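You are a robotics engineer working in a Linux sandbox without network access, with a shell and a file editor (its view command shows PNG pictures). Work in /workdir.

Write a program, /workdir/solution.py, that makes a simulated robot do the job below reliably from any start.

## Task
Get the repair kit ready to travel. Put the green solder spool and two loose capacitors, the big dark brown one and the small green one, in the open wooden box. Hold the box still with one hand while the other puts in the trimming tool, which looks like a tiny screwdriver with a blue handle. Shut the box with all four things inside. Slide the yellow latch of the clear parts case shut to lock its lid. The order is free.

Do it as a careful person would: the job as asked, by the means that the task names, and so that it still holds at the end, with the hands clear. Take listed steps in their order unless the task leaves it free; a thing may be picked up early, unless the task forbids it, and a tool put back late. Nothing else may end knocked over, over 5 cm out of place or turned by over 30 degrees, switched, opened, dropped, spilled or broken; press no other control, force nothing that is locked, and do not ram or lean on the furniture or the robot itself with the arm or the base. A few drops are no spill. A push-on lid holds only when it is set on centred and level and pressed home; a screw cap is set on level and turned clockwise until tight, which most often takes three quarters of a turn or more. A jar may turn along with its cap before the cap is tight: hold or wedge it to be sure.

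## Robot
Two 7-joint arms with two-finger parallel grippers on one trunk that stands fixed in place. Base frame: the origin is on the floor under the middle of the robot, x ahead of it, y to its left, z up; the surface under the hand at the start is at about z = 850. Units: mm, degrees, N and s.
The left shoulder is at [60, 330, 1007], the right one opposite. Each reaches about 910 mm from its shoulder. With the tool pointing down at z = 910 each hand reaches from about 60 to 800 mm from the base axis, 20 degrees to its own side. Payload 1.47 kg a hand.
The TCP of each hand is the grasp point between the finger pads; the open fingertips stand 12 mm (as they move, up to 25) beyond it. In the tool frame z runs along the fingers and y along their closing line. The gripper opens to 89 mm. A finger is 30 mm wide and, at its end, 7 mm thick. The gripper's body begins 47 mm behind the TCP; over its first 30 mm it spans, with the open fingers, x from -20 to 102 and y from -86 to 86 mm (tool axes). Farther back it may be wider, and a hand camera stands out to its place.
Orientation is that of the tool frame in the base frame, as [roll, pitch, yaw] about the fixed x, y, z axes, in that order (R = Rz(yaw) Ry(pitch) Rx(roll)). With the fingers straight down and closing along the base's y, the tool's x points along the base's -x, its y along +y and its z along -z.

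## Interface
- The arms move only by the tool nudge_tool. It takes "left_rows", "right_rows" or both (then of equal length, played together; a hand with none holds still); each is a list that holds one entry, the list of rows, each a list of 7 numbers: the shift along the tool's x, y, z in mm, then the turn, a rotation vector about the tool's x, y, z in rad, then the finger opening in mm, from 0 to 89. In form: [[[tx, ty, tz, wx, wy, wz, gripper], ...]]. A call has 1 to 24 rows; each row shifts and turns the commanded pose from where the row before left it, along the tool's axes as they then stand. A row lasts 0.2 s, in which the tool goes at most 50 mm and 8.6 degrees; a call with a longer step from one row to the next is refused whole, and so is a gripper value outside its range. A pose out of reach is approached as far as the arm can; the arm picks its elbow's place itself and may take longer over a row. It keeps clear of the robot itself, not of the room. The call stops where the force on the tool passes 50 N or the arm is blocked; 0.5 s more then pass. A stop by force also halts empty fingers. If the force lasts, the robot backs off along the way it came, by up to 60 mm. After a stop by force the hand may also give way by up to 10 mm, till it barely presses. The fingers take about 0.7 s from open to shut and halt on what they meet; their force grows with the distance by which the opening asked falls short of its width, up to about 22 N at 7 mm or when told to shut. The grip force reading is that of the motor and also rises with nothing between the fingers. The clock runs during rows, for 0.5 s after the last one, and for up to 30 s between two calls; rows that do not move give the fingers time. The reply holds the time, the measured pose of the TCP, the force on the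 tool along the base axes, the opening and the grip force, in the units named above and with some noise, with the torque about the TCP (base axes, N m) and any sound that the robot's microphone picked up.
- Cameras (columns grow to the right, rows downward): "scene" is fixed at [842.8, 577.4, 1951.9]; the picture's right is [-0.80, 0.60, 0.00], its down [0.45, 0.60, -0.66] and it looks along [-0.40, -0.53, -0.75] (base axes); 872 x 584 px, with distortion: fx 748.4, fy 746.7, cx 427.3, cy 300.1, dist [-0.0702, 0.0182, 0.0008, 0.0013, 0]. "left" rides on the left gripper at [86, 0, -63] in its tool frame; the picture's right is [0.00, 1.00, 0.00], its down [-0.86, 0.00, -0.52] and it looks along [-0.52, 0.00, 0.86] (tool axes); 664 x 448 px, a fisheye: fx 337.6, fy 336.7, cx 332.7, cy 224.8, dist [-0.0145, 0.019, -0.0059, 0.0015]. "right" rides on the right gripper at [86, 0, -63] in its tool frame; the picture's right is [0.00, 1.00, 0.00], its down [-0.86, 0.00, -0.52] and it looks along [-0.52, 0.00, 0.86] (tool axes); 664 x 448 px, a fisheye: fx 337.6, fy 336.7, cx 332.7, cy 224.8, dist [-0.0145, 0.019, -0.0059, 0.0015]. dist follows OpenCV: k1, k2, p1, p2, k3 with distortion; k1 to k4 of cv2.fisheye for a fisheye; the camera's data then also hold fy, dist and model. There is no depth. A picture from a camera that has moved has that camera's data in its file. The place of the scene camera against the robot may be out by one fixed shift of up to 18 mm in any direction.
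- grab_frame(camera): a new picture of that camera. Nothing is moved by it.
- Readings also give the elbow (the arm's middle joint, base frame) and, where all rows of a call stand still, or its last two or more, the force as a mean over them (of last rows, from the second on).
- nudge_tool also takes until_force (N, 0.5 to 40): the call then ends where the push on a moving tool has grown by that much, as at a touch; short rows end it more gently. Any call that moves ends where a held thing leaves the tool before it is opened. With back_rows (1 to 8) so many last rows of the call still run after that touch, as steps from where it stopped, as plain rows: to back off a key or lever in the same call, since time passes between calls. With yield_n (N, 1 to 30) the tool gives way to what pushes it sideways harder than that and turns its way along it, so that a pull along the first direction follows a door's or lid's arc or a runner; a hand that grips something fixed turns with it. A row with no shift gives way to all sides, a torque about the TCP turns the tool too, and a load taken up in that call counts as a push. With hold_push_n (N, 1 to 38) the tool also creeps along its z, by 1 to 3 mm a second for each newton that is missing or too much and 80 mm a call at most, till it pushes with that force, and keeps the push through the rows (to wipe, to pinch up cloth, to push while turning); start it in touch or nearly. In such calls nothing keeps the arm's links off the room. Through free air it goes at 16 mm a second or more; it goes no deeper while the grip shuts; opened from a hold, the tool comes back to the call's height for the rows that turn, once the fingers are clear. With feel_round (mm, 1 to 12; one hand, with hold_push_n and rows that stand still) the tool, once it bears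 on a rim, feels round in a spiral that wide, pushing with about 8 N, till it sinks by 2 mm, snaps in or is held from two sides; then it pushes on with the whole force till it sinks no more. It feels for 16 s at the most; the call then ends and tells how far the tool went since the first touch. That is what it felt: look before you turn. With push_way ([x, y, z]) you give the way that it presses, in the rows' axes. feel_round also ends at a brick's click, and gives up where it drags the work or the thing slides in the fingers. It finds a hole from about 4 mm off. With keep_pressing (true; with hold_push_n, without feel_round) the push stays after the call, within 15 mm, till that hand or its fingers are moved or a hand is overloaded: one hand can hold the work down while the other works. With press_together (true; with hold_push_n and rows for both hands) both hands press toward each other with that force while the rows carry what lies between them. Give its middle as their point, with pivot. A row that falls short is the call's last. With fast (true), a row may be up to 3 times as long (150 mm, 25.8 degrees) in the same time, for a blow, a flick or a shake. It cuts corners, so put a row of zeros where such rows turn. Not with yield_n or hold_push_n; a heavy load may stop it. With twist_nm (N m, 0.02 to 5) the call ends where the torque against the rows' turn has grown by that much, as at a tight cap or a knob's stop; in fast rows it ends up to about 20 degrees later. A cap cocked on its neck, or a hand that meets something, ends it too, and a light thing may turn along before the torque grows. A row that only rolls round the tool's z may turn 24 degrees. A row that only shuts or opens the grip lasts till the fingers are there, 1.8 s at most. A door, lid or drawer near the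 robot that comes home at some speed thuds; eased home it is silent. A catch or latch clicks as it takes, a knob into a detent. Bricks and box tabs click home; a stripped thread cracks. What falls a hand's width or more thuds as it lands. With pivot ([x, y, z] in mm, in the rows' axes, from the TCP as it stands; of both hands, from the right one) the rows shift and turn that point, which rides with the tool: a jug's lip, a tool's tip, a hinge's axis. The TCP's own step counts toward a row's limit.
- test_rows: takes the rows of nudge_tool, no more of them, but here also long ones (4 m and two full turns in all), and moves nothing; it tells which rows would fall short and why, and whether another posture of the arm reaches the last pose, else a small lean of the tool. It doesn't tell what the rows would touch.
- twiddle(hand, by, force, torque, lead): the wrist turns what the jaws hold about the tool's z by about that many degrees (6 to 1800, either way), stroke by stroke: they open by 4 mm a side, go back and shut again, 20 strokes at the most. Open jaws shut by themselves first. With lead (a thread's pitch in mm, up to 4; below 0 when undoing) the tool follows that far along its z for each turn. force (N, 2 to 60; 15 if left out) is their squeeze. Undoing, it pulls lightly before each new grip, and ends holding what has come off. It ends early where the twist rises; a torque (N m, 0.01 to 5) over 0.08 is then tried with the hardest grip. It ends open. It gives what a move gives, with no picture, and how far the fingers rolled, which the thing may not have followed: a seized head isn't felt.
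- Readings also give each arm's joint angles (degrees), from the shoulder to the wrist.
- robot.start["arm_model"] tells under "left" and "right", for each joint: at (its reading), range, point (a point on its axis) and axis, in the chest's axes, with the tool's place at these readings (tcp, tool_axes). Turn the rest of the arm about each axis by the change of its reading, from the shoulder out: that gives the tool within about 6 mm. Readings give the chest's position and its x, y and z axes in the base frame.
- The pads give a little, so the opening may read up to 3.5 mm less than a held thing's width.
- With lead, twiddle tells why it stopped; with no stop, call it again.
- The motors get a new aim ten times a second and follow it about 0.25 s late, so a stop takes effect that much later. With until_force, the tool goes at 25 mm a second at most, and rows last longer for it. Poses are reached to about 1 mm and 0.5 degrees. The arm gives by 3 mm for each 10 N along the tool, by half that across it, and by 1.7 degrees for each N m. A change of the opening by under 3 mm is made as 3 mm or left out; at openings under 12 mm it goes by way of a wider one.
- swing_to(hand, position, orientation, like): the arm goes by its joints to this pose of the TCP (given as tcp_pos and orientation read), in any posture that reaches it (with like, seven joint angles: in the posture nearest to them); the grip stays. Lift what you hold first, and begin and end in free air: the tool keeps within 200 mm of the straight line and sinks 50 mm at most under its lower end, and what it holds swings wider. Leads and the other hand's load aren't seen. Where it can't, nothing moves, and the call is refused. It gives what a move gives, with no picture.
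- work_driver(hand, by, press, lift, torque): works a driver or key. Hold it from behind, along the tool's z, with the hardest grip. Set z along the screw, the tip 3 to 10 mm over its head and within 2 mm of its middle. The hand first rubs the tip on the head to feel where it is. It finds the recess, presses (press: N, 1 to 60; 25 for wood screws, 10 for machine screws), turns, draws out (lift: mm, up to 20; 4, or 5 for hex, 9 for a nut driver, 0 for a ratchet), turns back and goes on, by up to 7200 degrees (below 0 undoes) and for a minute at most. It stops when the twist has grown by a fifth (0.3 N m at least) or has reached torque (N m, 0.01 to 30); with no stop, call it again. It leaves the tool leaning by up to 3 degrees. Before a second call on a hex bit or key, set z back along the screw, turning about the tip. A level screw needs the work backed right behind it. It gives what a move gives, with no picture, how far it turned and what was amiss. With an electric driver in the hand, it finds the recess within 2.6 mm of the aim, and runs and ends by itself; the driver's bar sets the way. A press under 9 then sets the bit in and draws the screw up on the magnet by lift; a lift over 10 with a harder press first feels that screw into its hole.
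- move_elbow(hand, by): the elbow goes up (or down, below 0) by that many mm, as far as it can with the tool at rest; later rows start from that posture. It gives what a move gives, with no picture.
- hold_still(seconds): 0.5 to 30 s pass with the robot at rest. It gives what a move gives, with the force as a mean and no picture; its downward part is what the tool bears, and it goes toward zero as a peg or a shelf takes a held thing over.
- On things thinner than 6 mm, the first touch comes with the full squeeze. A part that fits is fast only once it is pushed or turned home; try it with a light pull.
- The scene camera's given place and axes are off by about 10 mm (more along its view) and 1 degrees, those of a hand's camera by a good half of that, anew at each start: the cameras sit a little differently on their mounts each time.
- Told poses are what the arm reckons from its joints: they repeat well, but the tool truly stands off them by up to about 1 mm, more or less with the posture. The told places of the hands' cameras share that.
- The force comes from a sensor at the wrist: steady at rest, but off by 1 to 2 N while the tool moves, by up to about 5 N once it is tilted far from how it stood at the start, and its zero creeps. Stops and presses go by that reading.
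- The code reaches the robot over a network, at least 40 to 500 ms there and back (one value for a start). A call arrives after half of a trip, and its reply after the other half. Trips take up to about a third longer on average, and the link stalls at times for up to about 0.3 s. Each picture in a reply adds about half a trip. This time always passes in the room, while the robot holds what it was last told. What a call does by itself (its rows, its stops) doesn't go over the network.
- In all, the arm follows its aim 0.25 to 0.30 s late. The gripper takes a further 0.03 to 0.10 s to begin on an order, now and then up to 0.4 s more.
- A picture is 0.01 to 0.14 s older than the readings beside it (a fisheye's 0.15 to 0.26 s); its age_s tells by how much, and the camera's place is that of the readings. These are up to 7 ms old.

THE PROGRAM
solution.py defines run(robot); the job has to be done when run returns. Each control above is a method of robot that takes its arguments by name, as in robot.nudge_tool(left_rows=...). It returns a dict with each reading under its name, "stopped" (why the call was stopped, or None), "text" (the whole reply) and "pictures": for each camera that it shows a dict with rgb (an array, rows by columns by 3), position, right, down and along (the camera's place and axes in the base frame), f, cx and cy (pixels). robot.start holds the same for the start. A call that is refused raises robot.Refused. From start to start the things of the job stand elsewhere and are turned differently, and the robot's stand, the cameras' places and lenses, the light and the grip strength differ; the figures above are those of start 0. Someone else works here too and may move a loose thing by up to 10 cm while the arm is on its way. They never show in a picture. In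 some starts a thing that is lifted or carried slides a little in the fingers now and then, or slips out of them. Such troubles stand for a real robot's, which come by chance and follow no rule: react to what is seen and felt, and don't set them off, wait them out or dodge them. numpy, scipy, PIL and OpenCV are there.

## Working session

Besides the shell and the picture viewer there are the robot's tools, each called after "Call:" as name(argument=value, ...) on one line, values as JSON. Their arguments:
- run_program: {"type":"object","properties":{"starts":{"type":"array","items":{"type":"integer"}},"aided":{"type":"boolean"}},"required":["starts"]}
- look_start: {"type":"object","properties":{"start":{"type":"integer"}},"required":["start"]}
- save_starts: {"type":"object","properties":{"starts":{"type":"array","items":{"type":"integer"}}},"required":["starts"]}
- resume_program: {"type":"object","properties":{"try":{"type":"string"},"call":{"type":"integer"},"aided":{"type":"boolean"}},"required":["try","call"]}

Start 0 reads:
time_s: 0.0
left_tcp_pos: [377.0, 105.2, 1140.9]
left_orientation: [180.0, 0.0, 180.0]
left_contact_force: [0.0, 0.0, 0.0]
left_moment: [0.0, 0.0, 0.0]
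left_width: 88.8
left_gripper_force: 0.0
left_joint angles: [55.1, -16.3, -16.0, 104.4, -4.4, 91.3, -140.4]
left_elbow: [51.9, 365.9, 1301.9]
right_tcp_pos: [437.8, -257.4, 1131.7]
right_orientation: [-180.0, 0.0, -180.0]
right_contact_force: [0.0, 0.0, 0.0]
right_moment: [0.0, 0.0, 0.0]
right_width: 88.8
right_gripper_force: 0.1
right_joint angles: [94.5, -41.5, -53.0, 104.7, -32.6, 101.2, -137.5]
right_elbow: [115.1, -496.1, 1248.0]
chest position: [0.1, 0.0, 1007.1]
chest axes: [[1.0, -0.0002, 0.0], [0.0002, 1.0, 0.0], [0.0, 0.0, 1.0]]
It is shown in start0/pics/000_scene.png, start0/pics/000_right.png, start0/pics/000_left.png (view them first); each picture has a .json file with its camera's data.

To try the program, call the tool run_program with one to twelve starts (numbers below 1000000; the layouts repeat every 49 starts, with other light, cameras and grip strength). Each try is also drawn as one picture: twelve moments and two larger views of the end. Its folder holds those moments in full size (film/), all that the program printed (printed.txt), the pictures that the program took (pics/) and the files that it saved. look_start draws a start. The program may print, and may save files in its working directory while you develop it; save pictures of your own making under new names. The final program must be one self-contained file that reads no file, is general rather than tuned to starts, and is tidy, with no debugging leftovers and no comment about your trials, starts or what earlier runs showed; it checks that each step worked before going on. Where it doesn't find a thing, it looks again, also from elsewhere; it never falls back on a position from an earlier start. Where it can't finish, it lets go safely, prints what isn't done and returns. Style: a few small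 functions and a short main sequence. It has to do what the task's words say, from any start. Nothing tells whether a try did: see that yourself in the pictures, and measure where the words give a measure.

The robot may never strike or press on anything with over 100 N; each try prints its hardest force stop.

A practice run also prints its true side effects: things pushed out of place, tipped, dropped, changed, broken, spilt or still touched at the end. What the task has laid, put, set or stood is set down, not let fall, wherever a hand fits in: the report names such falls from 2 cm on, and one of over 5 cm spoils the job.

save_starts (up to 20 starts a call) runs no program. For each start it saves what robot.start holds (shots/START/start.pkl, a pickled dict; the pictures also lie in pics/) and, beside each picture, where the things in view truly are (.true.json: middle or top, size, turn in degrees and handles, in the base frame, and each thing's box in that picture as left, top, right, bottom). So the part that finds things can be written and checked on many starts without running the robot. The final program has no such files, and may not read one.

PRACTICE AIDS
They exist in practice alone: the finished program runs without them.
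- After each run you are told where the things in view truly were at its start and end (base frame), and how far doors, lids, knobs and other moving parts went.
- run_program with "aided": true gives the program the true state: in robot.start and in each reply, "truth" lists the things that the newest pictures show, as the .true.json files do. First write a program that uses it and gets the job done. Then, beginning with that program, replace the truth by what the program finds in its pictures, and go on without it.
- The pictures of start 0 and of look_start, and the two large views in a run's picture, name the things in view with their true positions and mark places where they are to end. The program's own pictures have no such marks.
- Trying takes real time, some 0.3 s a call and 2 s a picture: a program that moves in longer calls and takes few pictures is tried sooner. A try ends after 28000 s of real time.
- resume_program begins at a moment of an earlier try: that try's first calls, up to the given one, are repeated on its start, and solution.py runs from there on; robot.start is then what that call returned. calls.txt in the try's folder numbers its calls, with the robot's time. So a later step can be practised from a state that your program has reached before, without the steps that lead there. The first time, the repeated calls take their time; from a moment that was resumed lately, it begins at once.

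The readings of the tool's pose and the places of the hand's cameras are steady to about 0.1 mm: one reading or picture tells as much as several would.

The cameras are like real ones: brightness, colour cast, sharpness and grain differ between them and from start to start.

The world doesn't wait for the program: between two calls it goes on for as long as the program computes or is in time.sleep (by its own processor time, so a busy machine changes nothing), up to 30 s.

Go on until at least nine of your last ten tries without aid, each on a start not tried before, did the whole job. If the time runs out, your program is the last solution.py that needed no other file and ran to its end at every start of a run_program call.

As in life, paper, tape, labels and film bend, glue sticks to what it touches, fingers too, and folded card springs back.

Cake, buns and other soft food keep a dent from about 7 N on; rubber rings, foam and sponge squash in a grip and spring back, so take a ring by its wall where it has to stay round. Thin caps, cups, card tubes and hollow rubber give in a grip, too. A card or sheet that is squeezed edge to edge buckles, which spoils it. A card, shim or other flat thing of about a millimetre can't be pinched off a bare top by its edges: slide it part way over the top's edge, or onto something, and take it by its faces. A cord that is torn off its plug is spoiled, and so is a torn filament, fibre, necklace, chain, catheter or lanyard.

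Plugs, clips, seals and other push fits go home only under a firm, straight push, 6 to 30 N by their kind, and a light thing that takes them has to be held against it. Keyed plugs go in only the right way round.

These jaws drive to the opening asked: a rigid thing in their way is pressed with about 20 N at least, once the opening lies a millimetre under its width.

```bash
cd /workdir; ls -laR . | head -50; cat start0/pics/*.json; nproc; free -g; python3 -V; pip list 2>/dev/null
```

```text
.:
total 16
drwxr-xr-x  4 agent agent 4096 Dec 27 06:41 .
drwxr-xr-x 22 root  root  4096 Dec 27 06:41 ..
drwxr-xr-x  2 agent agent 4096 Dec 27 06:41 pics
drwxr-xr-x  3 agent agent 4096 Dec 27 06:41 start0

./pics:
total 8
drwxr-xr-x 2 agent agent 4096 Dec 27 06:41 .
drwxr-xr-x 4 agent agent 4096 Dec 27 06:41 ..

./start0:
total 12
drwxr-xr-x 3 agent agent 4096 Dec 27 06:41 .
drwxr-xr-x 4 agent agent 4096 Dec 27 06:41 ..
drwxr-xr-x 2 agent agent 4096 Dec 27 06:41 pics

./start0/pics:
total 1500
drwxr-xr-x 2 agent agent   4096 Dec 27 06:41 .
drwxr-xr-x 3 agent agent   4096 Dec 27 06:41 ..
-rw-r--r-- 1 agent agent    270 Jan  1  1970 000_left.json
-rw-r--r-- 1 agent agent 404858 Jan  1  1970 000_left.png
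-rw-r--r-- 1 agent agent    268 Jan  1  1970 000_right.json
-rw-r--r-- 1 agent agent 401081 Jan  1  1970 000_right.png
-rw-r--r-- 1 agent agent    274 Jan  1  1970 000_scene.json
-rw-r--r-- 1 agent agent 708073 Jan  1  1970 000_scene.png
{"position": [290.5, 104.5, 1204.1], "right": [0.0002, 1.0, -0.0005], "down": [0.8567, 0.0001, 0.5159], "along": [0.5159, -0.0005, -0.8567], "f": 337.6, "cx": 332.7, "cy": 224.8, "fy": 336.7, "dist": [-0.0145, 0.019, -0.0059, 0.0015], "model": "fisheye", "age_s": 0.206}{"position": [351.5, -256.4, 1194.6], "right": [-0.0005, 1.0, 0.0003], "down": [0.8565, 0.0003, 0.516], "along": [0.516, 0.0005, -0.8565], "f": 337.6, "cx": 332.7, "cy": 224.8, "fy": 336.7, "dist": [-0.0145, 0.019, -0.0059, 0.0015], "model": "fisheye", "age_s": 0.198}{"position": [842.8, 577.4, 1951.9], "right": [-0.7983, 0.6022, 0.0], "down": [0.4533, 0.6008, -0.6585], "along": [-0.3966, -0.5257, -0.7526], "f": 748.4, "cx": 427.3, "cy": 300.1, "fy": 746.7, "dist": [-0.0702, 0.0182, 0.0008, 0.0013, 0], "model": "radial", "age_s": 0.107}2
               total        used        free      shared  buff/cache   available
Mem:               3           0           3           0           0           3
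Swap:              0           0           0
Python 3.13.15
```

View /workdir/start0/pics/000_scene.png

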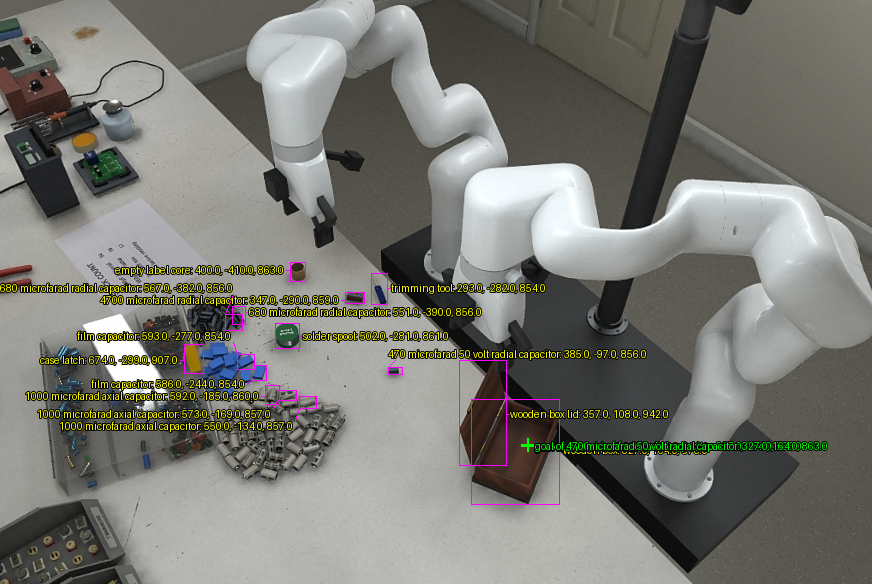

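View /workdir/start0/pics/000_right.png

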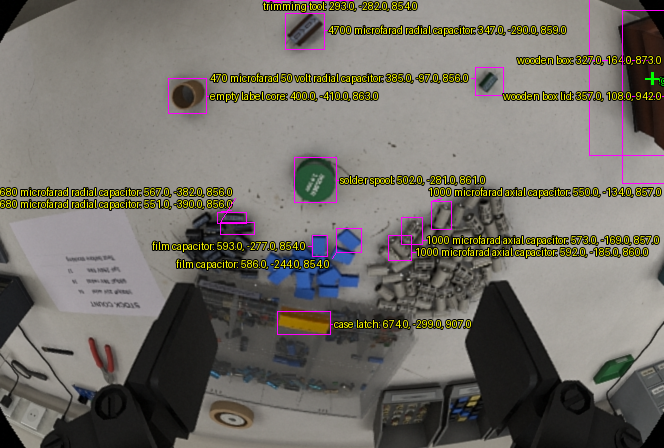

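View /workdir/start0/pics/000_left.png

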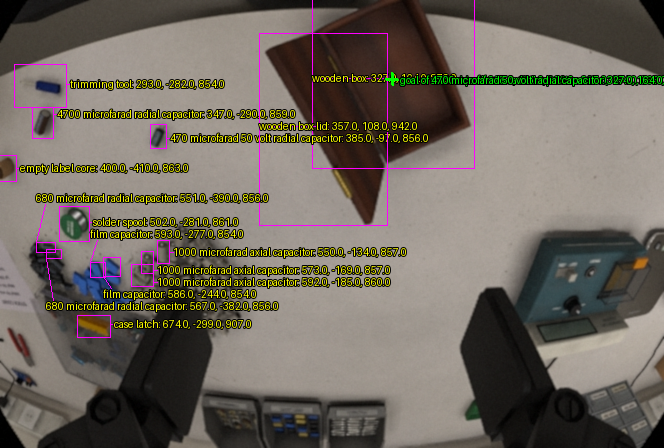

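Call:
save_starts(starts=[0,1,2,3,4,5,6,7,8,9,10,11,12,13,14,15,16,17,18,19])

```text
shots/0: start.pkl, pics/000_scene.true.json, pics/000_right.true.json, pics/000_left.true.json
shots/1: start.pkl, pics/000_scene.true.json, pics/000_right.true.json, pics/000_left.true.json
shots/2: start.pkl, pics/000_scene.true.json, pics/000_right.true.json, pics/000_left.true.json
shots/3: start.pkl, pics/000_scene.true.json, pics/000_right.true.json, pics/000_left.true.json
shots/4: start.pkl, pics/000_scene.true.json, pics/000_right.true.json, pics/000_left.true.json
shots/5: start.pkl, pics/000_scene.true.json, pics/000_right.true.json, pics/000_left.true.json
shots/6: start.pkl, pics/000_scene.true.json, pics/000_right.true.json, pics/000_left.true.json
shots/7: start.pkl, pics/000_scene.true.json, pics/000_right.true.json, pics/000_left.true.json
shots/8: start.pkl, pics/000_scene.true.json, pics/000_right.true.json, pics/000_left.true.json
shots/9: start.pkl, pics/000_scene.true.json, pics/000_right.true.json, pics/000_left.true.json
shots/10: start.pkl, pics/000_scene.true.json, pics/000_right.true.json, pics/000_left.true.json
start 11: the simulator could not run this start; take another
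shots/12: start.pkl, pics/000_scene.true.json, pics/000_right.true.json, pics/000_left.true.json
shots/13: start.pkl, pics/000_scene.true.json, pics/000_right.true.json, pics/000_left.true.json
shots/14: start.pkl, pics/000_scene.true.json, pics/000_right.true.json, pics/000_left.true.json
shots/15: start.pkl, pics/000_scene.true.json, pics/000_right.true.json, pics/000_left.true.json
shots/16: start.pkl, pics/000_scene.true.json, pics/000_right.true.json, pics/000_left.true.json
shots/17: start.pkl, pics/000_scene.true.json, pics/000_right.true.json, pics/000_left.true.json
shots/18: start.pkl, pics/000_scene.true.json, pics/000_right.true.json, pics/000_left.true.json
shots/19: start.pkl, pics/000_scene.true.json, pics/000_right.true.json, pics/000_left.true.json
```

```bash
cd /workdir; ls shots/0 shots/0/pics; cat shots/0/pics/000_scene.true.json; echo; python3 -c "
import pickle
d=pickle.load(open('shots/0/start.pkl','rb'))
for k,v in d.items():
    if k=='pictures':
        for c,p in v.items(): print(c,{a:(b if a!='rgb' else b.shape) for a,b in p.items()})
    else: print(k,':',v)
"; python3 -c "
import numpy,scipy,cv2,PIL;print(numpy.__version__,scipy.__version__,cv2.__version__,PIL.__version__)
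import pkgutil;print([m.name for m in pkgutil.iter_modules() if 'site-packages' in str(m.module_finder)])"; which gcc g++ cc
```

```text
shots/0:
pics
start.pkl

shots/0/pics:
000_left.json
000_left.png
000_left.true.json
000_right.json
000_right.png
000_right.true.json
000_scene.json
000_scene.png
000_scene.true.json
{"time_s": 0.0, "things": [{"name": "solder spool", "centre": [502.0, -281.0, 861.0], "size": [44.0, 44.0, 22.0], "yaw": -26.0, "tilt": 0, "foot_top_z": [850.0, 872.0], "box": [275, 323, 299, 348]}, {"name": "wooden box", "top": [327.0, 164.0, 860.0], "size": [76.0, 124.0], "yaw": 118.0}, {"name": "4700 microfarad radial capacitor", "centre": [347.0, -290.0, 859.0], "size": [40.0, 18.0, 18.0], "yaw": -46.0, "tilt": 0, "foot_top_z": [850.0, 868.0], "box": [345, 292, 364, 303]}, {"name": "wooden box", "centre": [327.0, 164.0, 873.0], "size": [100.0, 150.0, 46.0], "yaw": 118.0, "tilt": 0, "foot_top_z": [850.0, 896.0], "box": [471, 399, 559, 504]}, {"name": "470 microfarad 50 volt radial capacitor", "centre": [385.0, -97.0, 856.0], "size": [28.0, 12.0, 12.0], "yaw": 144.0, "tilt": 0, "foot_top_z": [850.0, 862.0], "box": [388, 367, 402, 374]}, {"name": "trimming tool", "centre": [293.0, -282.0, 854.0], "size": [82.0, 13.0, 9.0], "yaw": -109.0, "tilt": 0, "foot_top_z": [850.0, 859.0], "box": [371, 273, 387, 304]}, {"name": "wooden box lid", "centre": [357.0, 108.0, 942.0], "handles": [[390.0, 110.0, 992.0]], "moves": "turns", "axis": [0.88, 0.47, 0.0], "pivot": [350.0, 122.0, 896.0], "now": 105.0, "shut_open": [0.0, 105.0], "box": [459, 360, 506, 465]}, {"name": "case latch", "centre": [674.0, -299.0, 907.0], "handles": [[676.0, -300.0, 909.0]], "moves": "slides", "axis": [0.97, -0.25, 0.0], "now": 0.0, "shut_open": [12.0, 0.0], "box": [184, 344, 203, 373]}, {"name":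 "empty label core", "centre": [400.0, -410.0, 863.0], "size": [28.0, 27.0, 26.0], "yaw": -90.0, "tilt": 0, "foot_top_z": [850.0, 876.0], "box": [290, 262, 305, 281]}, {"name": "film capacitor", "centre": [586.0, -244.0, 854.0], "size": [26.0, 22.0, 8.0], "yaw": -136.0, "tilt": 0, "foot_top_z": [850.0, 857.0], "box": [251, 365, 266, 380]}, {"name": "1000 microfarad axial capacitor", "centre": [573.0, -169.0, 857.0], "size": [31.0, 17.0, 15.0], "yaw": -26.0, "tilt": 30, "foot_top_z": [846.0, 867.0], "box": [277, 390, 296, 400]}, {"name": "film capacitor", "centre": [593.0, -277.0, 854.0], "size": [26.0, 22.0, 8.0], "yaw": -3.0, "tilt": 0, "foot_top_z": [850.0, 857.0], "box": [237, 354, 254, 369]}, {"name": "1000 microfarad axial capacitor", "centre": [550.0, -134.0, 857.0], "size": [27.0, 15.0, 17.0], "yaw": -14.0, "tilt": 120, "foot_top_z": [846.0, 867.0], "box": [299, 396, 316, 408]}, {"name": "680 microfarad radial capacitor", "centre": [551.0, -390.0, 856.0], "size": [46.0, 12.0, 12.0], "yaw": -95.0, "tilt": 30, "foot_top_z": [848.0, 864.0], "box": [232, 306, 245, 324]}, {"name": "1000 microfarad axial capacitor", "centre": [592.0, -185.0, 860.0], "size": [34.0, 15.0, 22.0], "yaw": 46.0, "tilt": 119, "foot_top_z": [847.0, 873.0], "box": [265, 385, 279, 404]}, {"name": "680 microfarad radial capacitor", "centre": [567.0, -382.0, 856.0], "size": [48.0, 12.0, 12.0], "yaw": -82.0, "tilt": 61, "foot_top_z": [848.0, 864.0], "box": [225, 314, 242, 330]}]}
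stopped : None
text : time_s: 0.0
left_tcp_pos: [377.0, 105.2, 1140.9]
left_orientation: [180.0, 0.0, 180.0]
left_contact_force: [0.0, 0.0, 0.0]
left_moment: [0.0, 0.0, 0.0]
left_width: 88.8
left_gripper_force: 0.0
left_joint angles: [55.1, -16.3, -16.0, 104.4, -4.4, 91.3, -140.4]
left_elbow: [51.9, 365.9, 1301.9]
right_tcp_pos: [437.8, -257.4, 1131.7]
right_orientation: [-180.0, 0.0, -180.0]
right_contact_force: [0.0, 0.0, 0.0]
right_moment: [0.0, 0.0, 0.0]
right_width: 88.8
right_gripper_force: 0.1
right_joint angles: [94.5, -41.5, -53.0, 104.7, -32.6, 101.2, -137.5]
right_elbow: [115.1, -496.1, 1248.0]
chest position: [0.1, 0.0, 1007.1]
chest axes: [[1.0, -0.0002, 0.0], [0.0002, 1.0, 0.0], [0.0, 0.0, 1.0]]
time_s : 0.0
left_tcp_pos : [377.0, 105.2, 1140.9]
left_orientation : [180.0, 0.0, 180.0]
left_contact_force : [0.0, 0.0, 0.0]
left_moment : [0.0, 0.0, 0.0]
left_width : 88.8
left_gripper_force : 0.0
left_joint angles : [55.1, -16.3, -16.0, 104.4, -4.4, 91.3, -140.4]
left_elbow : [51.9, 365.9, 1301.9]
right_tcp_pos : [437.8, -257.4, 1131.7]
right_orientation : [-180.0, 0.0, -180.0]
right_contact_force : [0.0, 0.0, 0.0]
right_moment : [0.0, 0.0, 0.0]
right_width : 88.8
right_gripper_force : 0.1
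right_joint angles : [94.5, -41.5, -53.0, 104.7, -32.6, 101.2, -137.5]
right_elbow : [115.1, -496.1, 1248.0]
chest position : [0.1, 0.0, 1007.1]
chest axes : [[1.0, -0.0002, 0.0], [0.0002, 1.0, 0.0], [0.0, 0.0, 1.0]]
scene {'position': array([ 842.8,  577.4, 1951.9]), 'right': array([-0.7983,  0.6022,  0.    ]), 'down': array([ 0.4533,  0.6008, -0.6585]), 'along': array([-0.3966, -0.5257, -0.7526]), 'f': 748.4, 'cx': 427.3, 'cy': 300.1, 'fy': 746.7, 'dist': array([-0.0702,  0.0182,  0.0008,  0.0013,  0.    ]), 'model': 'radial', 'age_s': 0.107, 'rgb': (584, 872, 3)}
right {'position': array([ 351.5, -256.4, 1194.6]), 'right': array([-5.e-04,  1.e+00,  3.e-04]), 'down': array([8.565e-01, 3.000e-04, 5.160e-01]), 'along': array([ 5.160e-01,  5.000e-04, -8.565e-01]), 'f': 337.6, 'cx': 332.7, 'cy': 224.8, 'fy': 336.7, 'dist': array([-0.0145,  0.019 , -0.0059,  0.0015]), 'model': 'fisheye', 'age_s': 0.198, 'rgb': (448, 664, 3)}
left {'position': array([ 290.5,  104.5, 1204.1]), 'right': array([ 2.e-04,  1.e+00, -5.e-04]), 'down': array([8.567e-01, 1.000e-04, 5.159e-01]), 'along': array([ 5.159e-01, -5.000e-04, -8.567e-01]), 'f': 337.6, 'cx': 332.7, 'cy': 224.8, 'fy': 336.7, 'dist': array([-0.0145,  0.019 , -0.0059,  0.0015]), 'model': 'fisheye', 'age_s': 0.206, 'rgb': (448, 664, 3)}
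arm_model : {'left': {'at': [55.1, -16.34, -15.98, 104.39, -4.44, 91.34, -140.4], 'range': [[-175.0, 175.0], [-116.0, 118.0], [-175.0, 175.0], [-3.0, 181.0], [-175.0, 175.0], [-95.0, 178.0], [-175.0, 175.0]], 'point': [[60.0, 330.0, 0.0], [60.0, 330.0, 0.0], [12.8, 397.6, 281.2], [52.4, 366.2, 295.4], [318.6, 153.6, 380.7], [318.6, 153.6, 380.7], [377.1, 105.1, 283.7]], 'axis': [[0.0, 0.0, -1.0], [0.8201, 0.5722, 0.0], [0.161, -0.2308, -0.9596], [0.6373, 0.7668, -0.0775], [-0.77, 0.6376, -0.0236], [0.6378, 0.7702, -0.0001], [-0.0001, 0.0002, 1.0]], 'slides': [False, False, False, False, False, False, False], 'tcp': [377.1, 105.0, 133.9], 'tool_axes': [[-1.0, 0.0004, -0.0001], [0.0004, 1.0, -0.0002], [0.0001, -0.0002, -1.0]]}, 'right': {'at': [94.54, -41.45, -53.02, 104.66, -32.63, 101.25, -137.48], 'range': [[-175.0, 175.0], [-116.0, 118.0], [-175.0, 175.0], [-3.0, 181.0], [-175.0, 175.0], [-95.0, 178.0], [-175.0, 175.0]], 'point': [[60.0, -330.0, 0.0], [60.0, -330.0, 0.0], [75.4, -523.4, 219.6], [115.3, -496.4, 240.5], [381.6, -308.8, 371.5], [381.6, -308.8, 371.5], [437.7, -257.3, 274.5]], 'axis': [[0.0, 0.0, 1.0], [-0.9969, -0.0792, 0.0], [0.0524, -0.6599, 0.7495], [-0.6471, 0.5492, 0.5288], [0.7226, 0.663, 0.1955], [-0.6761, 0.7368, 0.0], [0.0003, 0.0004, -1.0]], 'slides': [False, False, False, False, False, False, False], 'tcp': [437.7, -257.3, 124.7], 'tool_axes': [[-1.0, -0.0003, -0.0003], [-0.0003, 1.0, 0.0004], [0.0003, 0.0004, -1.0]]}}
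2.3.5 1.16.1 4.12.0 12.3.0
['OpenGL', 'PIL', 'absl', 'etils', 'fsspec', 'glfw', 'importlib_resources', 'mujoco', 'numpy', 'scipy', 'typing_extensions', 'zipp']which: no gcc in (/usr/local/sbin:/usr/local/bin:/usr/sbin:/usr/bin:/sbin:/bin)
which: no g++ in (/usr/local/sbin:/usr/local/bin:/usr/sbin:/usr/bin:/sbin:/bin)
which: no cc in (/usr/local/sbin:/usr/local/bin:/usr/sbin:/usr/bin:/sbin:/bin)
```

Call:
save_starts(starts=[20,21,22,23,24,25,26,27,28,29])

```text
shots/20: start.pkl, pics/000_scene.true.json, pics/000_right.true.json, pics/000_left.true.json
shots/21: start.pkl, pics/000_scene.true.json, pics/000_right.true.json, pics/000_left.true.json
shots/22: start.pkl, pics/000_scene.true.json, pics/000_right.true.json, pics/000_left.true.json
shots/23: start.pkl, pics/000_scene.true.json, pics/000_right.true.json, pics/000_left.true.json
shots/24: start.pkl, pics/000_scene.true.json, pics/000_right.true.json, pics/000_left.true.json
shots/25: start.pkl, pics/000_scene.true.json, pics/000_right.true.json, pics/000_left.true.json
shots/26: start.pkl, pics/000_scene.true.json, pics/000_right.true.json, pics/000_left.true.json
shots/27: start.pkl, pics/000_scene.true.json, pics/000_right.true.json, pics/000_left.true.json
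shots/28: start.pkl, pics/000_scene.true.json, pics/000_right.true.json, pics/000_left.true.json
shots/29: start.pkl, pics/000_scene.true.json, pics/000_right.true.json, pics/000_left.true.json
```

```bash
cd /workdir; mkdir -p dev; cat > dev/tr.py <<'E'
import json,glob,pickle,os
def truth(s):
    T={}
    for c in ['scene','right','left']:
        p=f'/workdir/shots/{s}/pics/000_{c}.true.json'
        if not os.path.exists(p): continue
        for t in json.load(open(p))['things']:
            k=t['name']+('_top' if 'top' in t else '')
            T.setdefault(k,t)
    return T
def starts():
    return sorted(int(os.path.basename(p)) for p in glob.glob('/workdir/shots/*'))
def start(s): return pickle.load(open(f'/workdir/shots/{s}/start.pkl','rb'))
if __name__=='__main__':
  for s in starts():
    T=truth(s); d=start(s)
    print('---',s,d['left_tcp_pos'],d['right_tcp_pos'],d['chest position'],d['pictures']['scene']['position'], d['arm_model']['left']['point'][0])
    for k,t in T.items():
        if 'film' in k or '1000' in k or '680' in k: continue
        print('   ',k,{a:b for a,b in t.items() if a not in('name','box','moves')})
E
python3 dev/tr.py | head -130
```

```text
--- 0 [377.0, 105.2, 1140.9] [437.8, -257.4, 1131.7] [0.1, 0.0, 1007.1] [ 842.8  577.4 1951.9] [60.0, 330.0, 0.0]
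    solder spool {'centre': [502.0, -281.0, 861.0], 'size': [44.0, 44.0, 22.0], 'yaw': -26.0, 'tilt': 0, 'foot_top_z': [850.0, 872.0]}
    wooden box_top {'top': [327.0, 164.0, 860.0], 'size': [76.0, 124.0], 'yaw': 118.0}
    4700 microfarad radial capacitor {'centre': [347.0, -290.0, 859.0], 'size': [40.0, 18.0, 18.0], 'yaw': -46.0, 'tilt': 0, 'foot_top_z': [850.0, 868.0]}
    wooden box {'centre': [327.0, 164.0, 873.0], 'size': [100.0, 150.0, 46.0], 'yaw': 118.0, 'tilt': 0, 'foot_top_z': [850.0, 896.0]}
    470 microfarad 50 volt radial capacitor {'centre': [385.0, -97.0, 856.0], 'size': [28.0, 12.0, 12.0], 'yaw': 144.0, 'tilt': 0, 'foot_top_z': [850.0, 862.0]}
    trimming tool {'centre': [293.0, -282.0, 854.0], 'size': [82.0, 13.0, 9.0], 'yaw': -109.0, 'tilt': 0, 'foot_top_z': [850.0, 859.0]}
    wooden box lid {'centre': [357.0, 108.0, 942.0], 'handles': [[390.0, 110.0, 992.0]], 'axis': [0.88, 0.47, 0.0], 'pivot': [350.0, 122.0, 896.0], 'now': 105.0, 'shut_open': [0.0, 105.0]}
    case latch {'centre': [674.0, -299.0, 907.0], 'handles': [[676.0, -300.0, 909.0]], 'axis': [0.97, -0.25, 0.0], 'now': 0.0, 'shut_open': [12.0, 0.0]}
    empty label core {'centre': [400.0, -410.0, 863.0], 'size': [28.0, 27.0, 26.0], 'yaw': -90.0, 'tilt': 0, 'foot_top_z': [850.0, 876.0]}
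--- 1 [351.3, 172.9, 1164.8] [382.4, -83.4, 1173.3] [-0.2, 0.1, 1007.1] [ 938.7 -601.1 1813.3] [60.0, 330.0, 0.0]
    solder spool {'centre': [385.0, 33.0, 861.0], 'size': [44.0, 44.0, 22.0], 'yaw': -108.0, 'tilt': 0, 'foot_top_z': [850.0, 872.0]}
    wooden box_top {'top': [306.0, 64.0, 893.0], 'size': [76.0, 124.0], 'yaw': -48.0}
    4700 microfarad radial capacitor {'centre': [311.0, -85.0, 859.0], 'size': [40.0, 18.0, 18.0], 'yaw': 22.0, 'tilt': 0, 'foot_top_z': [850.0, 868.0]}
    wooden box {'centre': [306.0, 64.0, 880.0], 'size': [100.0, 150.0, 46.0], 'yaw': -48.0, 'tilt': 180, 'foot_top_z': [857.0, 903.0]}
    470 microfarad 50 volt radial capacitor {'centre': [233.0, 26.0, 856.0], 'size': [28.0, 12.0, 12.0], 'yaw': -49.0, 'tilt': 0, 'foot_top_z': [850.0, 862.0]}
    trimming tool {'centre': [462.0, -188.0, 854.0], 'size': [82.0, 13.0, 9.0], 'yaw': -35.0, 'tilt': 0, 'foot_top_z': [850.0, 859.0]}
    wooden box lid {'centre': [307.0, 64.0, 853.0], 'handles': [[364.0, 45.0, 853.0]], 'axis': [0.74, 0.67, 0.0], 'pivot': [274.0, 100.0, 857.0], 'now': -0.0, 'shut_open': [0.0, 105.0]}
    case latch {'centre': [624.0, -199.0, 907.0], 'handles': [[626.0, -200.0, 909.0]], 'axis': [0.97, -0.25, 0.0], 'now': 0.0, 'shut_open': [12.0, 0.0]}
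--- 2 [358.3, 158.7, 1161.9] [366.2, -139.1, 1168.7] [0.1, -0.0, 1007.1] [-145.1  365.7 1683.2] [60.0, 330.0, 0.0]
    solder spool {'centre': [231.0, -98.0, 861.0], 'size': [44.0, 44.0, 22.0], 'yaw': 161.0, 'tilt': 0, 'foot_top_z': [850.0, 872.0]}
    wooden box_top {'top': [251.0, 193.0, 860.0], 'size': [76.0, 124.0], 'yaw': 137.0}
    4700 microfarad radial capacitor {'centre': [204.0, 70.0, 859.0], 'size': [40.0, 18.0, 18.0], 'yaw': -71.0, 'tilt': 0, 'foot_top_z': [850.0, 868.0]}
    wooden box {'centre': [251.0, 193.0, 873.0], 'size': [100.0, 150.0, 46.0], 'yaw': 137.0, 'tilt': 0, 'foot_top_z': [850.0, 896.0]}
    470 microfarad 50 volt radial capacitor {'centre': [261.0, -205.0, 856.0], 'size': [28.0, 12.0, 12.0], 'yaw': 104.0, 'tilt': 0, 'foot_top_z': [850.0, 862.0]}
    trimming tool {'centre': [291.0, 29.0, 854.0], 'size': [82.0, 13.0, 9.0], 'yaw': 74.0, 'tilt': 0, 'foot_top_z': [850.0, 859.0]}
    wooden box lid {'centre': [298.0, 150.0, 942.0], 'handles': [[328.0, 163.0, 992.0]], 'axis': [0.68, 0.74, 0.0], 'pivot': [286.0, 161.0, 896.0], 'now': 105.0, 'shut_open': [0.0, 105.0]}
    case latch {'centre': [574.0, -249.0, 907.0], 'handles': [[576.0, -250.0, 909.0]], 'axis': [0.97, -0.25, 0.0], 'now': 0.0, 'shut_open': [12.0, 0.0]}
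--- 3 [358.5, 156.6, 1186.9] [327.0, -329.9, 1187.0] [0.0, 0.2, 1007.2] [ 968.7  239.7 1551.5] [60.0, 330.0, 0.0]
    solder spool {'centre': [377.0, 29.0, 861.0], 'size': [44.0, 44.0, 22.0], 'yaw': -87.0, 'tilt': 0, 'foot_top_z': [850.0, 872.0]}
    wooden box_top {'top': [343.0, 208.0, 860.0], 'size': [76.0, 124.0], 'yaw': 8.0}
    4700 microfarad radial capacitor {'centre': [435.0, -274.0, 859.0], 'size': [40.0, 18.0, 18.0], 'yaw': -26.0, 'tilt': 0, 'foot_top_z': [850.0, 868.0]}
    wooden box {'centre': [343.0, 208.0, 873.0], 'size': [100.0, 150.0, 46.0], 'yaw': 8.0, 'tilt': 0, 'foot_top_z': [850.0, 896.0]}
    470 microfarad 50 volt radial capacitor {'centre': [502.0, -254.0, 856.0], 'size': [28.0, 12.0, 12.0], 'yaw': 45.0, 'tilt': 0, 'foot_top_z': [850.0, 862.0]}
    trimming tool {'centre': [486.0, -198.0, 854.0], 'size': [82.0, 13.0, 9.0], 'yaw': 24.0, 'tilt': 0, 'foot_top_z': [850.0, 859.0]}
    wooden box lid {'centre': [280.0, 199.0, 942.0], 'handles': [[271.0, 168.0, 992.0]], 'axis': [0.14, -0.99, 0.0], 'pivot': [295.0, 201.0, 896.0], 'now': 105.0, 'shut_open': [0.0, 105.0]}
    case latch {'centre': [674.0, -249.0, 907.0], 'handles': [[676.0, -249.0, 909.0]], 'axis': [0.97, -0.25, 0.0], 'now': 0.0, 'shut_open': [12.0, 0.0]}
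    empty label core {'centre': [400.0, -360.0, 863.0], 'size': [28.0, 27.0, 26.0], 'yaw': -90.0, 'tilt': 0, 'foot_top_z': [850.0, 876.0]}
--- 4 [388.2, 50.0, 1201.6] [364.4, -285.4, 1129.6] [-0.0, -0.0, 1006.9] [ 637.6  227.3 1698.2] [60.0, 330.0, 0.0]
    solder spool {'centre': [327.0, -85.0, 861.0], 'size': [44.0, 44.0, 22.0], 'yaw': -69.0, 'tilt': 0, 'foot_top_z': [850.0, 872.0]}
    wooden box_top {'top': [224.0, 83.0, 860.0], 'size': [76.0, 124.0], 'yaw': 40.0}
    4700 microfarad radial capacitor {'centre': [348.0, 91.0, 859.0], 'size': [40.0, 18.0, 18.0], 'yaw': 115.0, 'tilt': 0, 'foot_top_z': [850.0, 868.0]}
    wooden box {'centre': [224.0, 83.0, 873.0], 'size': [100.0, 150.0, 46.0], 'yaw': 40.0, 'tilt': 0, 'foot_top_z': [850.0, 896.0]}
    470 microfarad 50 volt radial capacitor {'centre': [190.0, -352.0, 856.0], 'size': [28.0, 12.0, 12.0], 'yaw': 133.0, 'tilt': 0, 'foot_top_z': [850.0, 862.0]}
    trimming tool {'centre': [277.0, -243.0, 854.0], 'size': [82.0, 13.0, 9.0], 'yaw': 148.0, 'tilt': 0, 'foot_top_z': [850.0, 859.0]}
    wooden box lid {'centre': [175.0, 41.0, 942.0], 'handles': [[184.0, 10.0, 992.0]], 'axis': [0.65, -0.76, 0.0], 'pivot': [187.0, 52.0, 896.0], 'now': 105.0, 'shut_open': [0.0, 105.0]}
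    case latch {'centre': [574.0, -249.0, 907.0], 'handles': [[576.0, -250.0, 909.0]], 'axis': [0.97, -0.25, 0.0], 'now': 0.0, 'shut_open': [12.0, 0.0]}
    empty label core {'centre': [300.0, -360.0, 863.0], 'size': [28.0, 27.0, 26.0], 'yaw': -90.0, 'tilt': 0, 'foot_top_z': [850.0, 876.0]}
--- 5 [384.7, 73.5, 1162.2] [296.7, -255.6, 1203.1] [-0.0, 0.0, 1007.0] [ 791.9  499.1 1450.6] [60.0, 330.0, 0.0]
    solder spool {'centre': [317.0, -132.0, 861.0], 'size': [44.0, 44.0, 22.0], 'yaw': -15.0, 'tilt': 0, 'foot_top_z': [850.0, 872.0]}
    wooden box_top {'top': [306.0, 13.0, 860.0], 'size': [76.0, 124.0], 'yaw': -13.0}
    4700 microfarad radial capacitor {'centre': [271.0, 138.0, 859.0], 'size': [40.0, 18.0, 18.0], 'yaw': -110.0, 'tilt': 0, 'foot_top_z': [850.0, 868.0]}
    wooden box {'centre': [306.0, 13.0, 873.0], 'size': [100.0, 150.0, 46.0], 'yaw': -13.0, 'tilt': 0, 'foot_top_z': [850.0, 896.0]}
    470 microfarad 50 volt radial capacitor {'centre': [277.0, -282.0, 856.0], 'size': [28.0, 12.0, 12.0], 'yaw': -170.0, 'tilt': 0, 'foot_top_z': [850.0, 862.0]}
    trimming tool {'centre': [430.0, -362.0, 854.0], 'size': [82.0, 13.0, 9.0], 'yaw': -127.0, 'tilt': 0, 'foot_top_z': [850.0, 859.0]}
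    wooden box lid {'centre': [244.0, 27.0, 942.0], 'handles': [[224.0, 1.0, 992.0]], 'axis': [-0.22, -0.98, 0.0], 'pivot': [259.0, 23.0, 896.0], 'now': 105.0, 'shut_open': [0.0, 105.0]}
    case latch {'centre': [624.0, -249.0, 907.0], 'handles': [[626.0, -249.0, 909.0]], 'axis': [0.97, -0.25, 0.0], 'now': 0.0, 'shut_open': [12.0, 0.0]}
--- 6 [368.0, 135.5, 1200.9] [440.3, -222.5, 1143.6] [-0.1, 0.0, 1006.9] [ 866.3  385.  1469.2] [60.0, 330.0, 0.0]
    solder spool {'centre': [402.0, -17.0, 861.0], 'size': [44.0, 44.0, 22.0], 'yaw': -106.0, 'tilt': 0, 'foot_top_z': [850.0, 872.0]}
    wooden box_top {'top': [355.0, 106.0, 860.0], 'size': [76.0, 124.0], 'yaw': 119.0}
    4700 microfarad radial capacitor {'centre': [332.0, -187.0, 859.0], 'size': [40.0, 18.0, 18.0], 'yaw': -108.0, 'tilt': 0, 'foot_top_z': [850.0, 868.0]}
    wooden box {'centre': [355.0, 106.0, 873.0], 'size': [100.0, 150.0, 46.0], 'yaw': 119.0, 'tilt': 0, 'foot_top_z': [850.0, 896.0]}
    470 microfarad 50 volt radial capacitor {'centre': [362.0, -125.0, 856.0], 'size': [28.0, 12.0, 12.0], 'yaw': 124.0, 'tilt': 0, 'foot_top_z': [850.0, 862.0]}
    trimming tool {'centre': [388.0, -256.0, 854.0], 'size': [82.0, 13.0, 9.0], 'yaw': 174.0, 'tilt': 0, 'foot_top_z': [850.0, 859.0]}
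    wooden box lid {'centre': [386.0, 50.0, 942.0], 'handles': [[419.0, 53.0, 992.0]], 'axis': [0.88, 0.48, 0.0], 'pivot': [378.0, 64.0, 896.0], 'now': 105.0, 'shut_open': [0.0, 105.0]}
    case latch {'centre': [624.0, -249.0, 907.0], 'handles': [[626.0, -249.0, 909.0]], 'axis': [0.97, -0.25, 0.0], 'now': 0.0, 'shut_open': [12.0, 0.0]}
--- 7 [460.9, 44.1, 1134.6] [306.9, -244.8, 1188.3] [-0.0, 0.0, 1007.1] [ 904.3   31.7 1567.7] [60.0, 330.0, 0.0]
    solder spool {'centre': [406.0, -175.0, 861.0], 'size': [44.0, 44.0, 22.0], 'yaw': 110.0, 'tilt': 0, 'foot_top_z': [850.0, 872.0]}
    wooden box_top {'top': [353.0, 33.0, 860.0], 'size': [76.0, 124.0], 'yaw': 58.0}
    4700 microfarad radial capacitor {'centre': [424.0, -110.0, 859.0], 'size': [40.0, 18.0, 18.0], 'yaw': -77.0, 'tilt': 0, 'foot_top_z': [850.0, 868.0]}
    wooden box {'centre': [353.0, 33.0, 873.0], 'size': [100.0, 150.0, 46.0], 'yaw': 58.0, 'tilt': 0, 'foot_top_z': [850.0, 896.0]}
    470 microfarad 50 volt radial capacitor {'centre': [245.0, -382.0, 856.0], 'size': [28.0, 12.0, 12.0], 'yaw': 13.0, 'tilt': 0, 'foot_top_z': [850.0, 862.0]}
    trimming tool {'centre': [344.0, -269.0, 854.0], 'size': [82.0, 13.0, 9.0], 'yaw': -24.0, 'tilt': 0, 'foot_top_z': [850.0, 859.0]}
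    wooden box lid {'centre': [319.0, -21.0, 942.0], 'handles': [[337.0, -48.0, 992.0]], 'axis': [0.84, -0.54, 0.0], 'pivot': [327.0, -8.0, 896.0], 'now': 105.0, 'shut_open': [0.0, 105.0]}
    case latch {'centre': [624.0, -299.0, 907.0], 'handles': [[626.0, -299.0, 909.0]], 'axis': [0.97, -0.25, 0.0], 'now': 0.0, 'shut_open': [12.0, 0.0]}
--- 8 [370.7, 127.3, 1135.3] [341.4, -193.1, 1148.5] [0.1, 0.2, 1007.0] [ 907.5  -17.5 1623.8] [60.0, 330.0, 0.0]
    solder spool {'centre': [356.0, 53.0, 861.0], 'size': [44.0, 44.0, 22.0], 'yaw': 89.0, 'tilt': 0, 'foot_top_z': [850.0, 872.0]}
    wooden box_top {'top': [340.0, 178.0, 860.0], 'size': [76.0, 124.0], 'yaw': 67.0}
    4700 microfarad radial capacitor {'centre': [272.0, 32.0, 859.0], 'size': [40.0, 18.0, 18.0], 'yaw': -7.0, 'tilt': 0, 'foot_top_z': [850.0, 868.0]}
    wooden box {'centre': [340.0, 178.0, 873.0], 'size': [100.0, 150.0, 46.0], 'yaw': 67.0, 'tilt': 0, 'foot_top_z': [850.0, 896.0]}
    470 microfarad 50 volt radial capacitor {'centre': [263.0, -385.0, 856.0], 'size': [28.0, 12.0, 12.0], 'yaw': 14.0, 'tilt': 0, 'foot_top_z': [850.0, 862.0]}
    trimming tool {'centre': [428.0, -331.0, 854.0], 'size': [82.0, 13.0, 9.0], 'yaw': -90.0, 'tilt': 0, 'foot_top_z': [850.0, 859.0]}
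    wooden box lid {'centre': [315.0, 119.0, 942.0], 'handles': [[338.0, 95.0, 992.0]], 'axis': [0.92, -0.39, 0.0], 'pivot': [321.0, 134.0, 896.0], 'now': 105.0, 'shut_open': [0.0, 105.0]}
    case latch {'centre': [624.0, -299.0, 907.0], 'handles': [[626.0, -300.0, 909.0]], 'axis': [0.97, -0.25, 0.0], 'now': 0.0, 'shut_open': [12.0, 0.0]}
--- 9 [382.1, 83.9, 1167.3] [326.4, -214.8, 1223.8] [-0.0, -0.1, 1007.0] [ 599.2 -522.9 1680.3] [60.0, 330.0, 0.0]
    solder spool {'centre': [453.0, -161.0, 861.0], 'size': [44.0, 44.0, 22.0], 'yaw': 82.0, 'tilt': 0, 'foot_top_z': [850.0, 872.0]}
    wooden box_top {'top': [393.0, 18.0, 860.0], 'size': [76.0, 124.0], 'yaw': -168.0}
    4700 microfarad radial capacitor {'centre': [350.0, -166.0, 859.0], 'size': [40.0, 18.0, 18.0], 'yaw': -1.0, 'tilt': 0, 'foot_top_z': [850.0, 868.0]}
    wooden box {'centre': [393.0, 18.0, 873.0], 'size': [100.0, 150.0, 46.0], 'yaw': -168.0, 'tilt': 0, 'foot_top_z': [850.0, 896.0]}
    470 microfarad 50 volt radial capacitor {'centre': [496.0, -301.0, 856.0], 'size': [28.0, 12.0, 12.0], 'yaw': -76.0, 'tilt': 0, 'foot_top_z': [850.0, 862.0]}
    trimming tool {'centre': [378.0, -294.0, 854.0], 'size': [82.0, 13.0, 9.0], 'yaw': 116.0, 'tilt': 0, 'foot_top_z': [850.0, 859.0]}
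    wooden box lid {'centre': [456.0, 31.0, 942.0], 'handles': [[463.0, 63.0, 992.0]], 'axis': [-0.2, 0.98, 0.0], 'pivot': [440.0, 28.0, 896.0], 'now': 105.0, 'shut_open': [0.0, 105.0]}
    case latch {'centre': [674.0, -299.0, 907.0], 'handles': [[676.0, -300.0, 909.0]], 'axis': [0.97, -0.25, 0.0], 'now': 0.0, 'shut_open': [12.0, 0.0]}
--- 10 [362.0, 149.4, 1230.7] [549.7, -330.4, 1096.2] [0.1, 0.0, 1006.9] [ 883.6 -122.6 1645.7] [60.0, 330.0, 0.0]
    solder spool {'centre': [340.0, -114.0, 861.0], 'size': [44.0, 44.0, 22.0], 'yaw': -78.0, 'tilt': 0, 'foot_top_z': [850.0, 872.0]}
    wooden box_top {'top': [388.0, 208.0, 860.0], 'size': [76.0, 124.0], 'yaw': 28.0}
    4700 microfarad radial capacitor {'centre': [247.0, -97.0, 859.0], 'size': [40.0, 18.0, 18.0], 'yaw': 67.0, 'tilt': 0, 'foot_top_z': [850.0, 868.0]}
    wooden box {'centre': [388.0, 208.0, 873.0], 'size': [100.0, 150.0, 46.0], 'yaw': 28.0, 'tilt': 0, 'foot_top_z': [850.0, 896.0]}
    470 microfarad 50 volt radial capacitor {'centre': [236.0, -219.0, 856.0], 'size': [28.0, 12.0, 12.0], 'yaw': -54.0, 'tilt': 0, 'foot_top_z': [850.0, 862.0]}
    trimming tool {'centre': [404.0, -271.0, 854.0], 'size': [82.0, 13.0, 9.0], 'yaw': 35.0, 'tilt': 0, 'foot_top_z': [850.0, 859.0]}
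    wooden box lid {'centre': [332.0, 177.0, 942.0], 'handles': [[334.0, 145.0, 992.0]], 'axis': [0.47, -0.88, 0.0], 'pivot': [346.0, 185.0, 896.0], 'now': 105.0, 'shut_open': [0.0, 105.0]}
    case latch {'centre': [624.0, -249.0, 907.0], 'handles': [[626.0, -249.0, 909.0]], 'axis': [0.97, -0.25, 0.0], 'now': 0.0, 'shut_open': [12.0, 0.0]}
--- 12 [353.3, 169.1, 1168.9] [366.1, -139.3, 1226.6] [-0.0, -0.1, 1007.1] [ 769.8 -342.6 1620.7] [60.0, 330.0, 0.0]
    solder spool {'centre': [259.0, 34.0, 861.0], 'size': [44.0, 44.0, 22.0], 'yaw': 149.0, 'tilt': 0, 'foot_top_z': [850.0, 872.0]}
    wooden box_top {'top': [271.0, 175.0, 860.0], 'size': [76.0, 124.0], 'yaw': 171.0}
    4700 microfarad radial capacitor {'centre': [226.0, -235.0, 859.0], 'size': [40.0, 18.0, 18.0], 'yaw': -166.0, 'tilt': 0, 'foot_top_z': [850.0, 868.0]}
    wooden box {'centre': [271.0, 175.0, 873.0], 'size': [100.0, 150.0, 46.0], 'yaw': 171.0, 'tilt': 0, 'foot_top_z': [850.0, 896.0]}
    470 microfarad 50 volt radial capacitor {'centre': [331.0, 14.0, 856.0], 'size': [28.0, 12.0, 12.0], 'yaw': 113.0, 'tilt': 0, 'foot_top_z': [850.0, 862.0]}
    trimming tool {'centre': [367.0, -228.0, 854.0], 'size': [82.0, 13.0, 9.0], 'yaw': 71.0, 'tilt': 0, 'foot_top_z': [850.0, 859.0]}
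    wooden box lid {'centre': [334.0, 166.0, 942.0], 'handles': [[352.0, 193.0, 992.0]], 'axis': [0.15, 0.99, 0.0], 'pivot': [318.0, 168.0, 896.0], 'now': 105.0, 'shut_open': [0.0, 105.0]}
    case latch {'centre': [574.0, -249.0, 907.0], 'handles': [[576.0, -249.0, 909.0]], 'axis': [0.97, -0.25, 0.0], 'now': 0.0, 'shut_open': [12.0, 0.0]}
--- 13 [368.3, 133.7, 1204.6] [371.9, -123.9, 1189.1] [-0.2, -0.1, 1007.1] [ 906.1  -77.2 1537.3] [60.0, 330.0, 0.0]
    solder spool {'centre': [298.0, -33.0, 861.0], 'size': [44.0, 44.0, 22.0], 'yaw': -170.0, 'tilt': 0, 'foot_top_z': [850.0, 872.0]}
    wooden box_top {'top': [339.0, 173.0, 860.0], 'size': [76.0, 124.0], 'yaw': 161.0}
    4700 microfarad radial capacitor {'centre': [221.0, -51.0, 859.0], 'size': [40.0, 18.0, 18.0], 'yaw': 93.0, 'tilt': 0, 'foot_top_z': [850.0, 868.0]}
    wooden box {'centre': [339.0, 173.0, 873.0], 'size': [100.0, 150.0, 46.0], 'yaw': 161.0, 'tilt': 0, 'foot_top_z': [850.0, 896.0]}
    470 microfarad 50 volt radial capacitor {'centre': [345.0, -262.0, 856.0], 'size': [28.0, 12.0, 12.0], 'yaw': 132.0, 'tilt': 0, 'foot_top_z': [850.0, 862.0]}
    trimming tool {'centre': [387.0, -166.0, 854.0], 'size': [82.0, 13.0, 9.0], 'yaw': 50.0, 'tilt': 0, 'foot_top_z': [850.0, 859.0]}
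    wooden box lid {'centre': [399.0, 152.0, 942.0], 'handles': [[422.0, 176.0, 992.0]], 'axis': [0.33, 0.94, 0.0], 'pivot': [384.0, 157.0, 896.0], 'now': 105.0, 'shut_open': [0.0, 105.0]}
    case latch {'centre': [574.0, -199.0, 907.0], 'handles': [[576.0, -200.0, 909.0]], 'axis': [0.97, -0.25, 0.0], 'now': 0.0, 'shut_open': [12.0, 0.0]}
--- 14 [395.8, 240.1, 1178.4] [549.6, -330.2, 1096.2] [-0.0, -0.0, 1006.8] [-159.4 -867.  1775.3] [60.0, 330.0, 0.0]
    solder spool {'centre': [328.0, -191.0, 861.0], 'size': [44.0, 44.0, 22.0], 'yaw': 151.0, 'tilt': 0, 'foot_top_z': [850.0, 872.0]}
    wooden box_top {'top': [327.0, 221.0, 860.0], 'size': [76.0, 124.0], 'yaw': -72.0}
    4700 microfarad radial capacitor {'centre': [193.0, 89.0, 859.0], 'size': [40.0, 18.0, 18.0], 'yaw': 42.0, 'tilt': 0, 'foot_top_z': [850.0, 868.0]}
    wooden box {'centre': [327.0, 221.0, 873.0], 'size': [100.0, 150.0, 46.0], 'yaw': -72.0, 'tilt': 0, 'foot_top_z': [850.0, 896.0]}
    470 microfarad 50 volt radial capacitor {'centre': [350.0, -63.0, 856.0], 'size': [28.0, 12.0, 12.0], 'yaw': 22.0, 'tilt': 0, 'foot_top_z': [850.0, 862.0]}
    trimming tool {'centre': [181.0, -24.0, 854.0], 'size': [82.0, 13.0, 9.0], 'yaw': -73.0, 'tilt': 0, 'foot_top_z': [850.0, 859.0]}
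    wooden box lid {'centre': [307.0, 282.0, 942.0], 'handles': [[274.0, 285.0, 992.0]], 'axis': [-0.95, -0.32, 0.0], 'pivot': [312.0, 267.0, 896.0], 'now': 105.0, 'shut_open': [0.0, 105.0]}
    case latch {'centre': [574.0, -199.0, 907.0], 'handles': [[576.0, -199.0, 909.0]], 'axis': [0.97, -0.25, 0.0], 'now': 0.0, 'shut_open': [12.0, 0.0]}
--- 15 [363.3, 145.9, 1165.1] [363.8, -144.8, 1194.8] [0.1, -0.3, 1006.9] [1005.8  152.6 1471.2] [60.0, 330.0, 0.0]Traceback (most recent call last):
  File "/workdir/dev/tr.py", line 17, in <module>
    print('---',s,d['left_tcp_pos'],d['right_tcp_pos'],d['chest position'],d['pictures']['scene']['position'], d['arm_model']['left']['point'][0])
    ~~~~~^^^^^^^^^^^^^^^^^^^^^^^^^^^^^^^^^^^^^^^^^^^^^^^^^^^^^^^^^^^^^^^^^^^^^^^^^^^^^^^^^^^^^^^^^^^^^^^^^^^^^^^^^^^^^^^^^^^^^^^^^^^^^^^^^^^^^^^^^
BrokenPipeError: [Errno 32] Broken pipe
```

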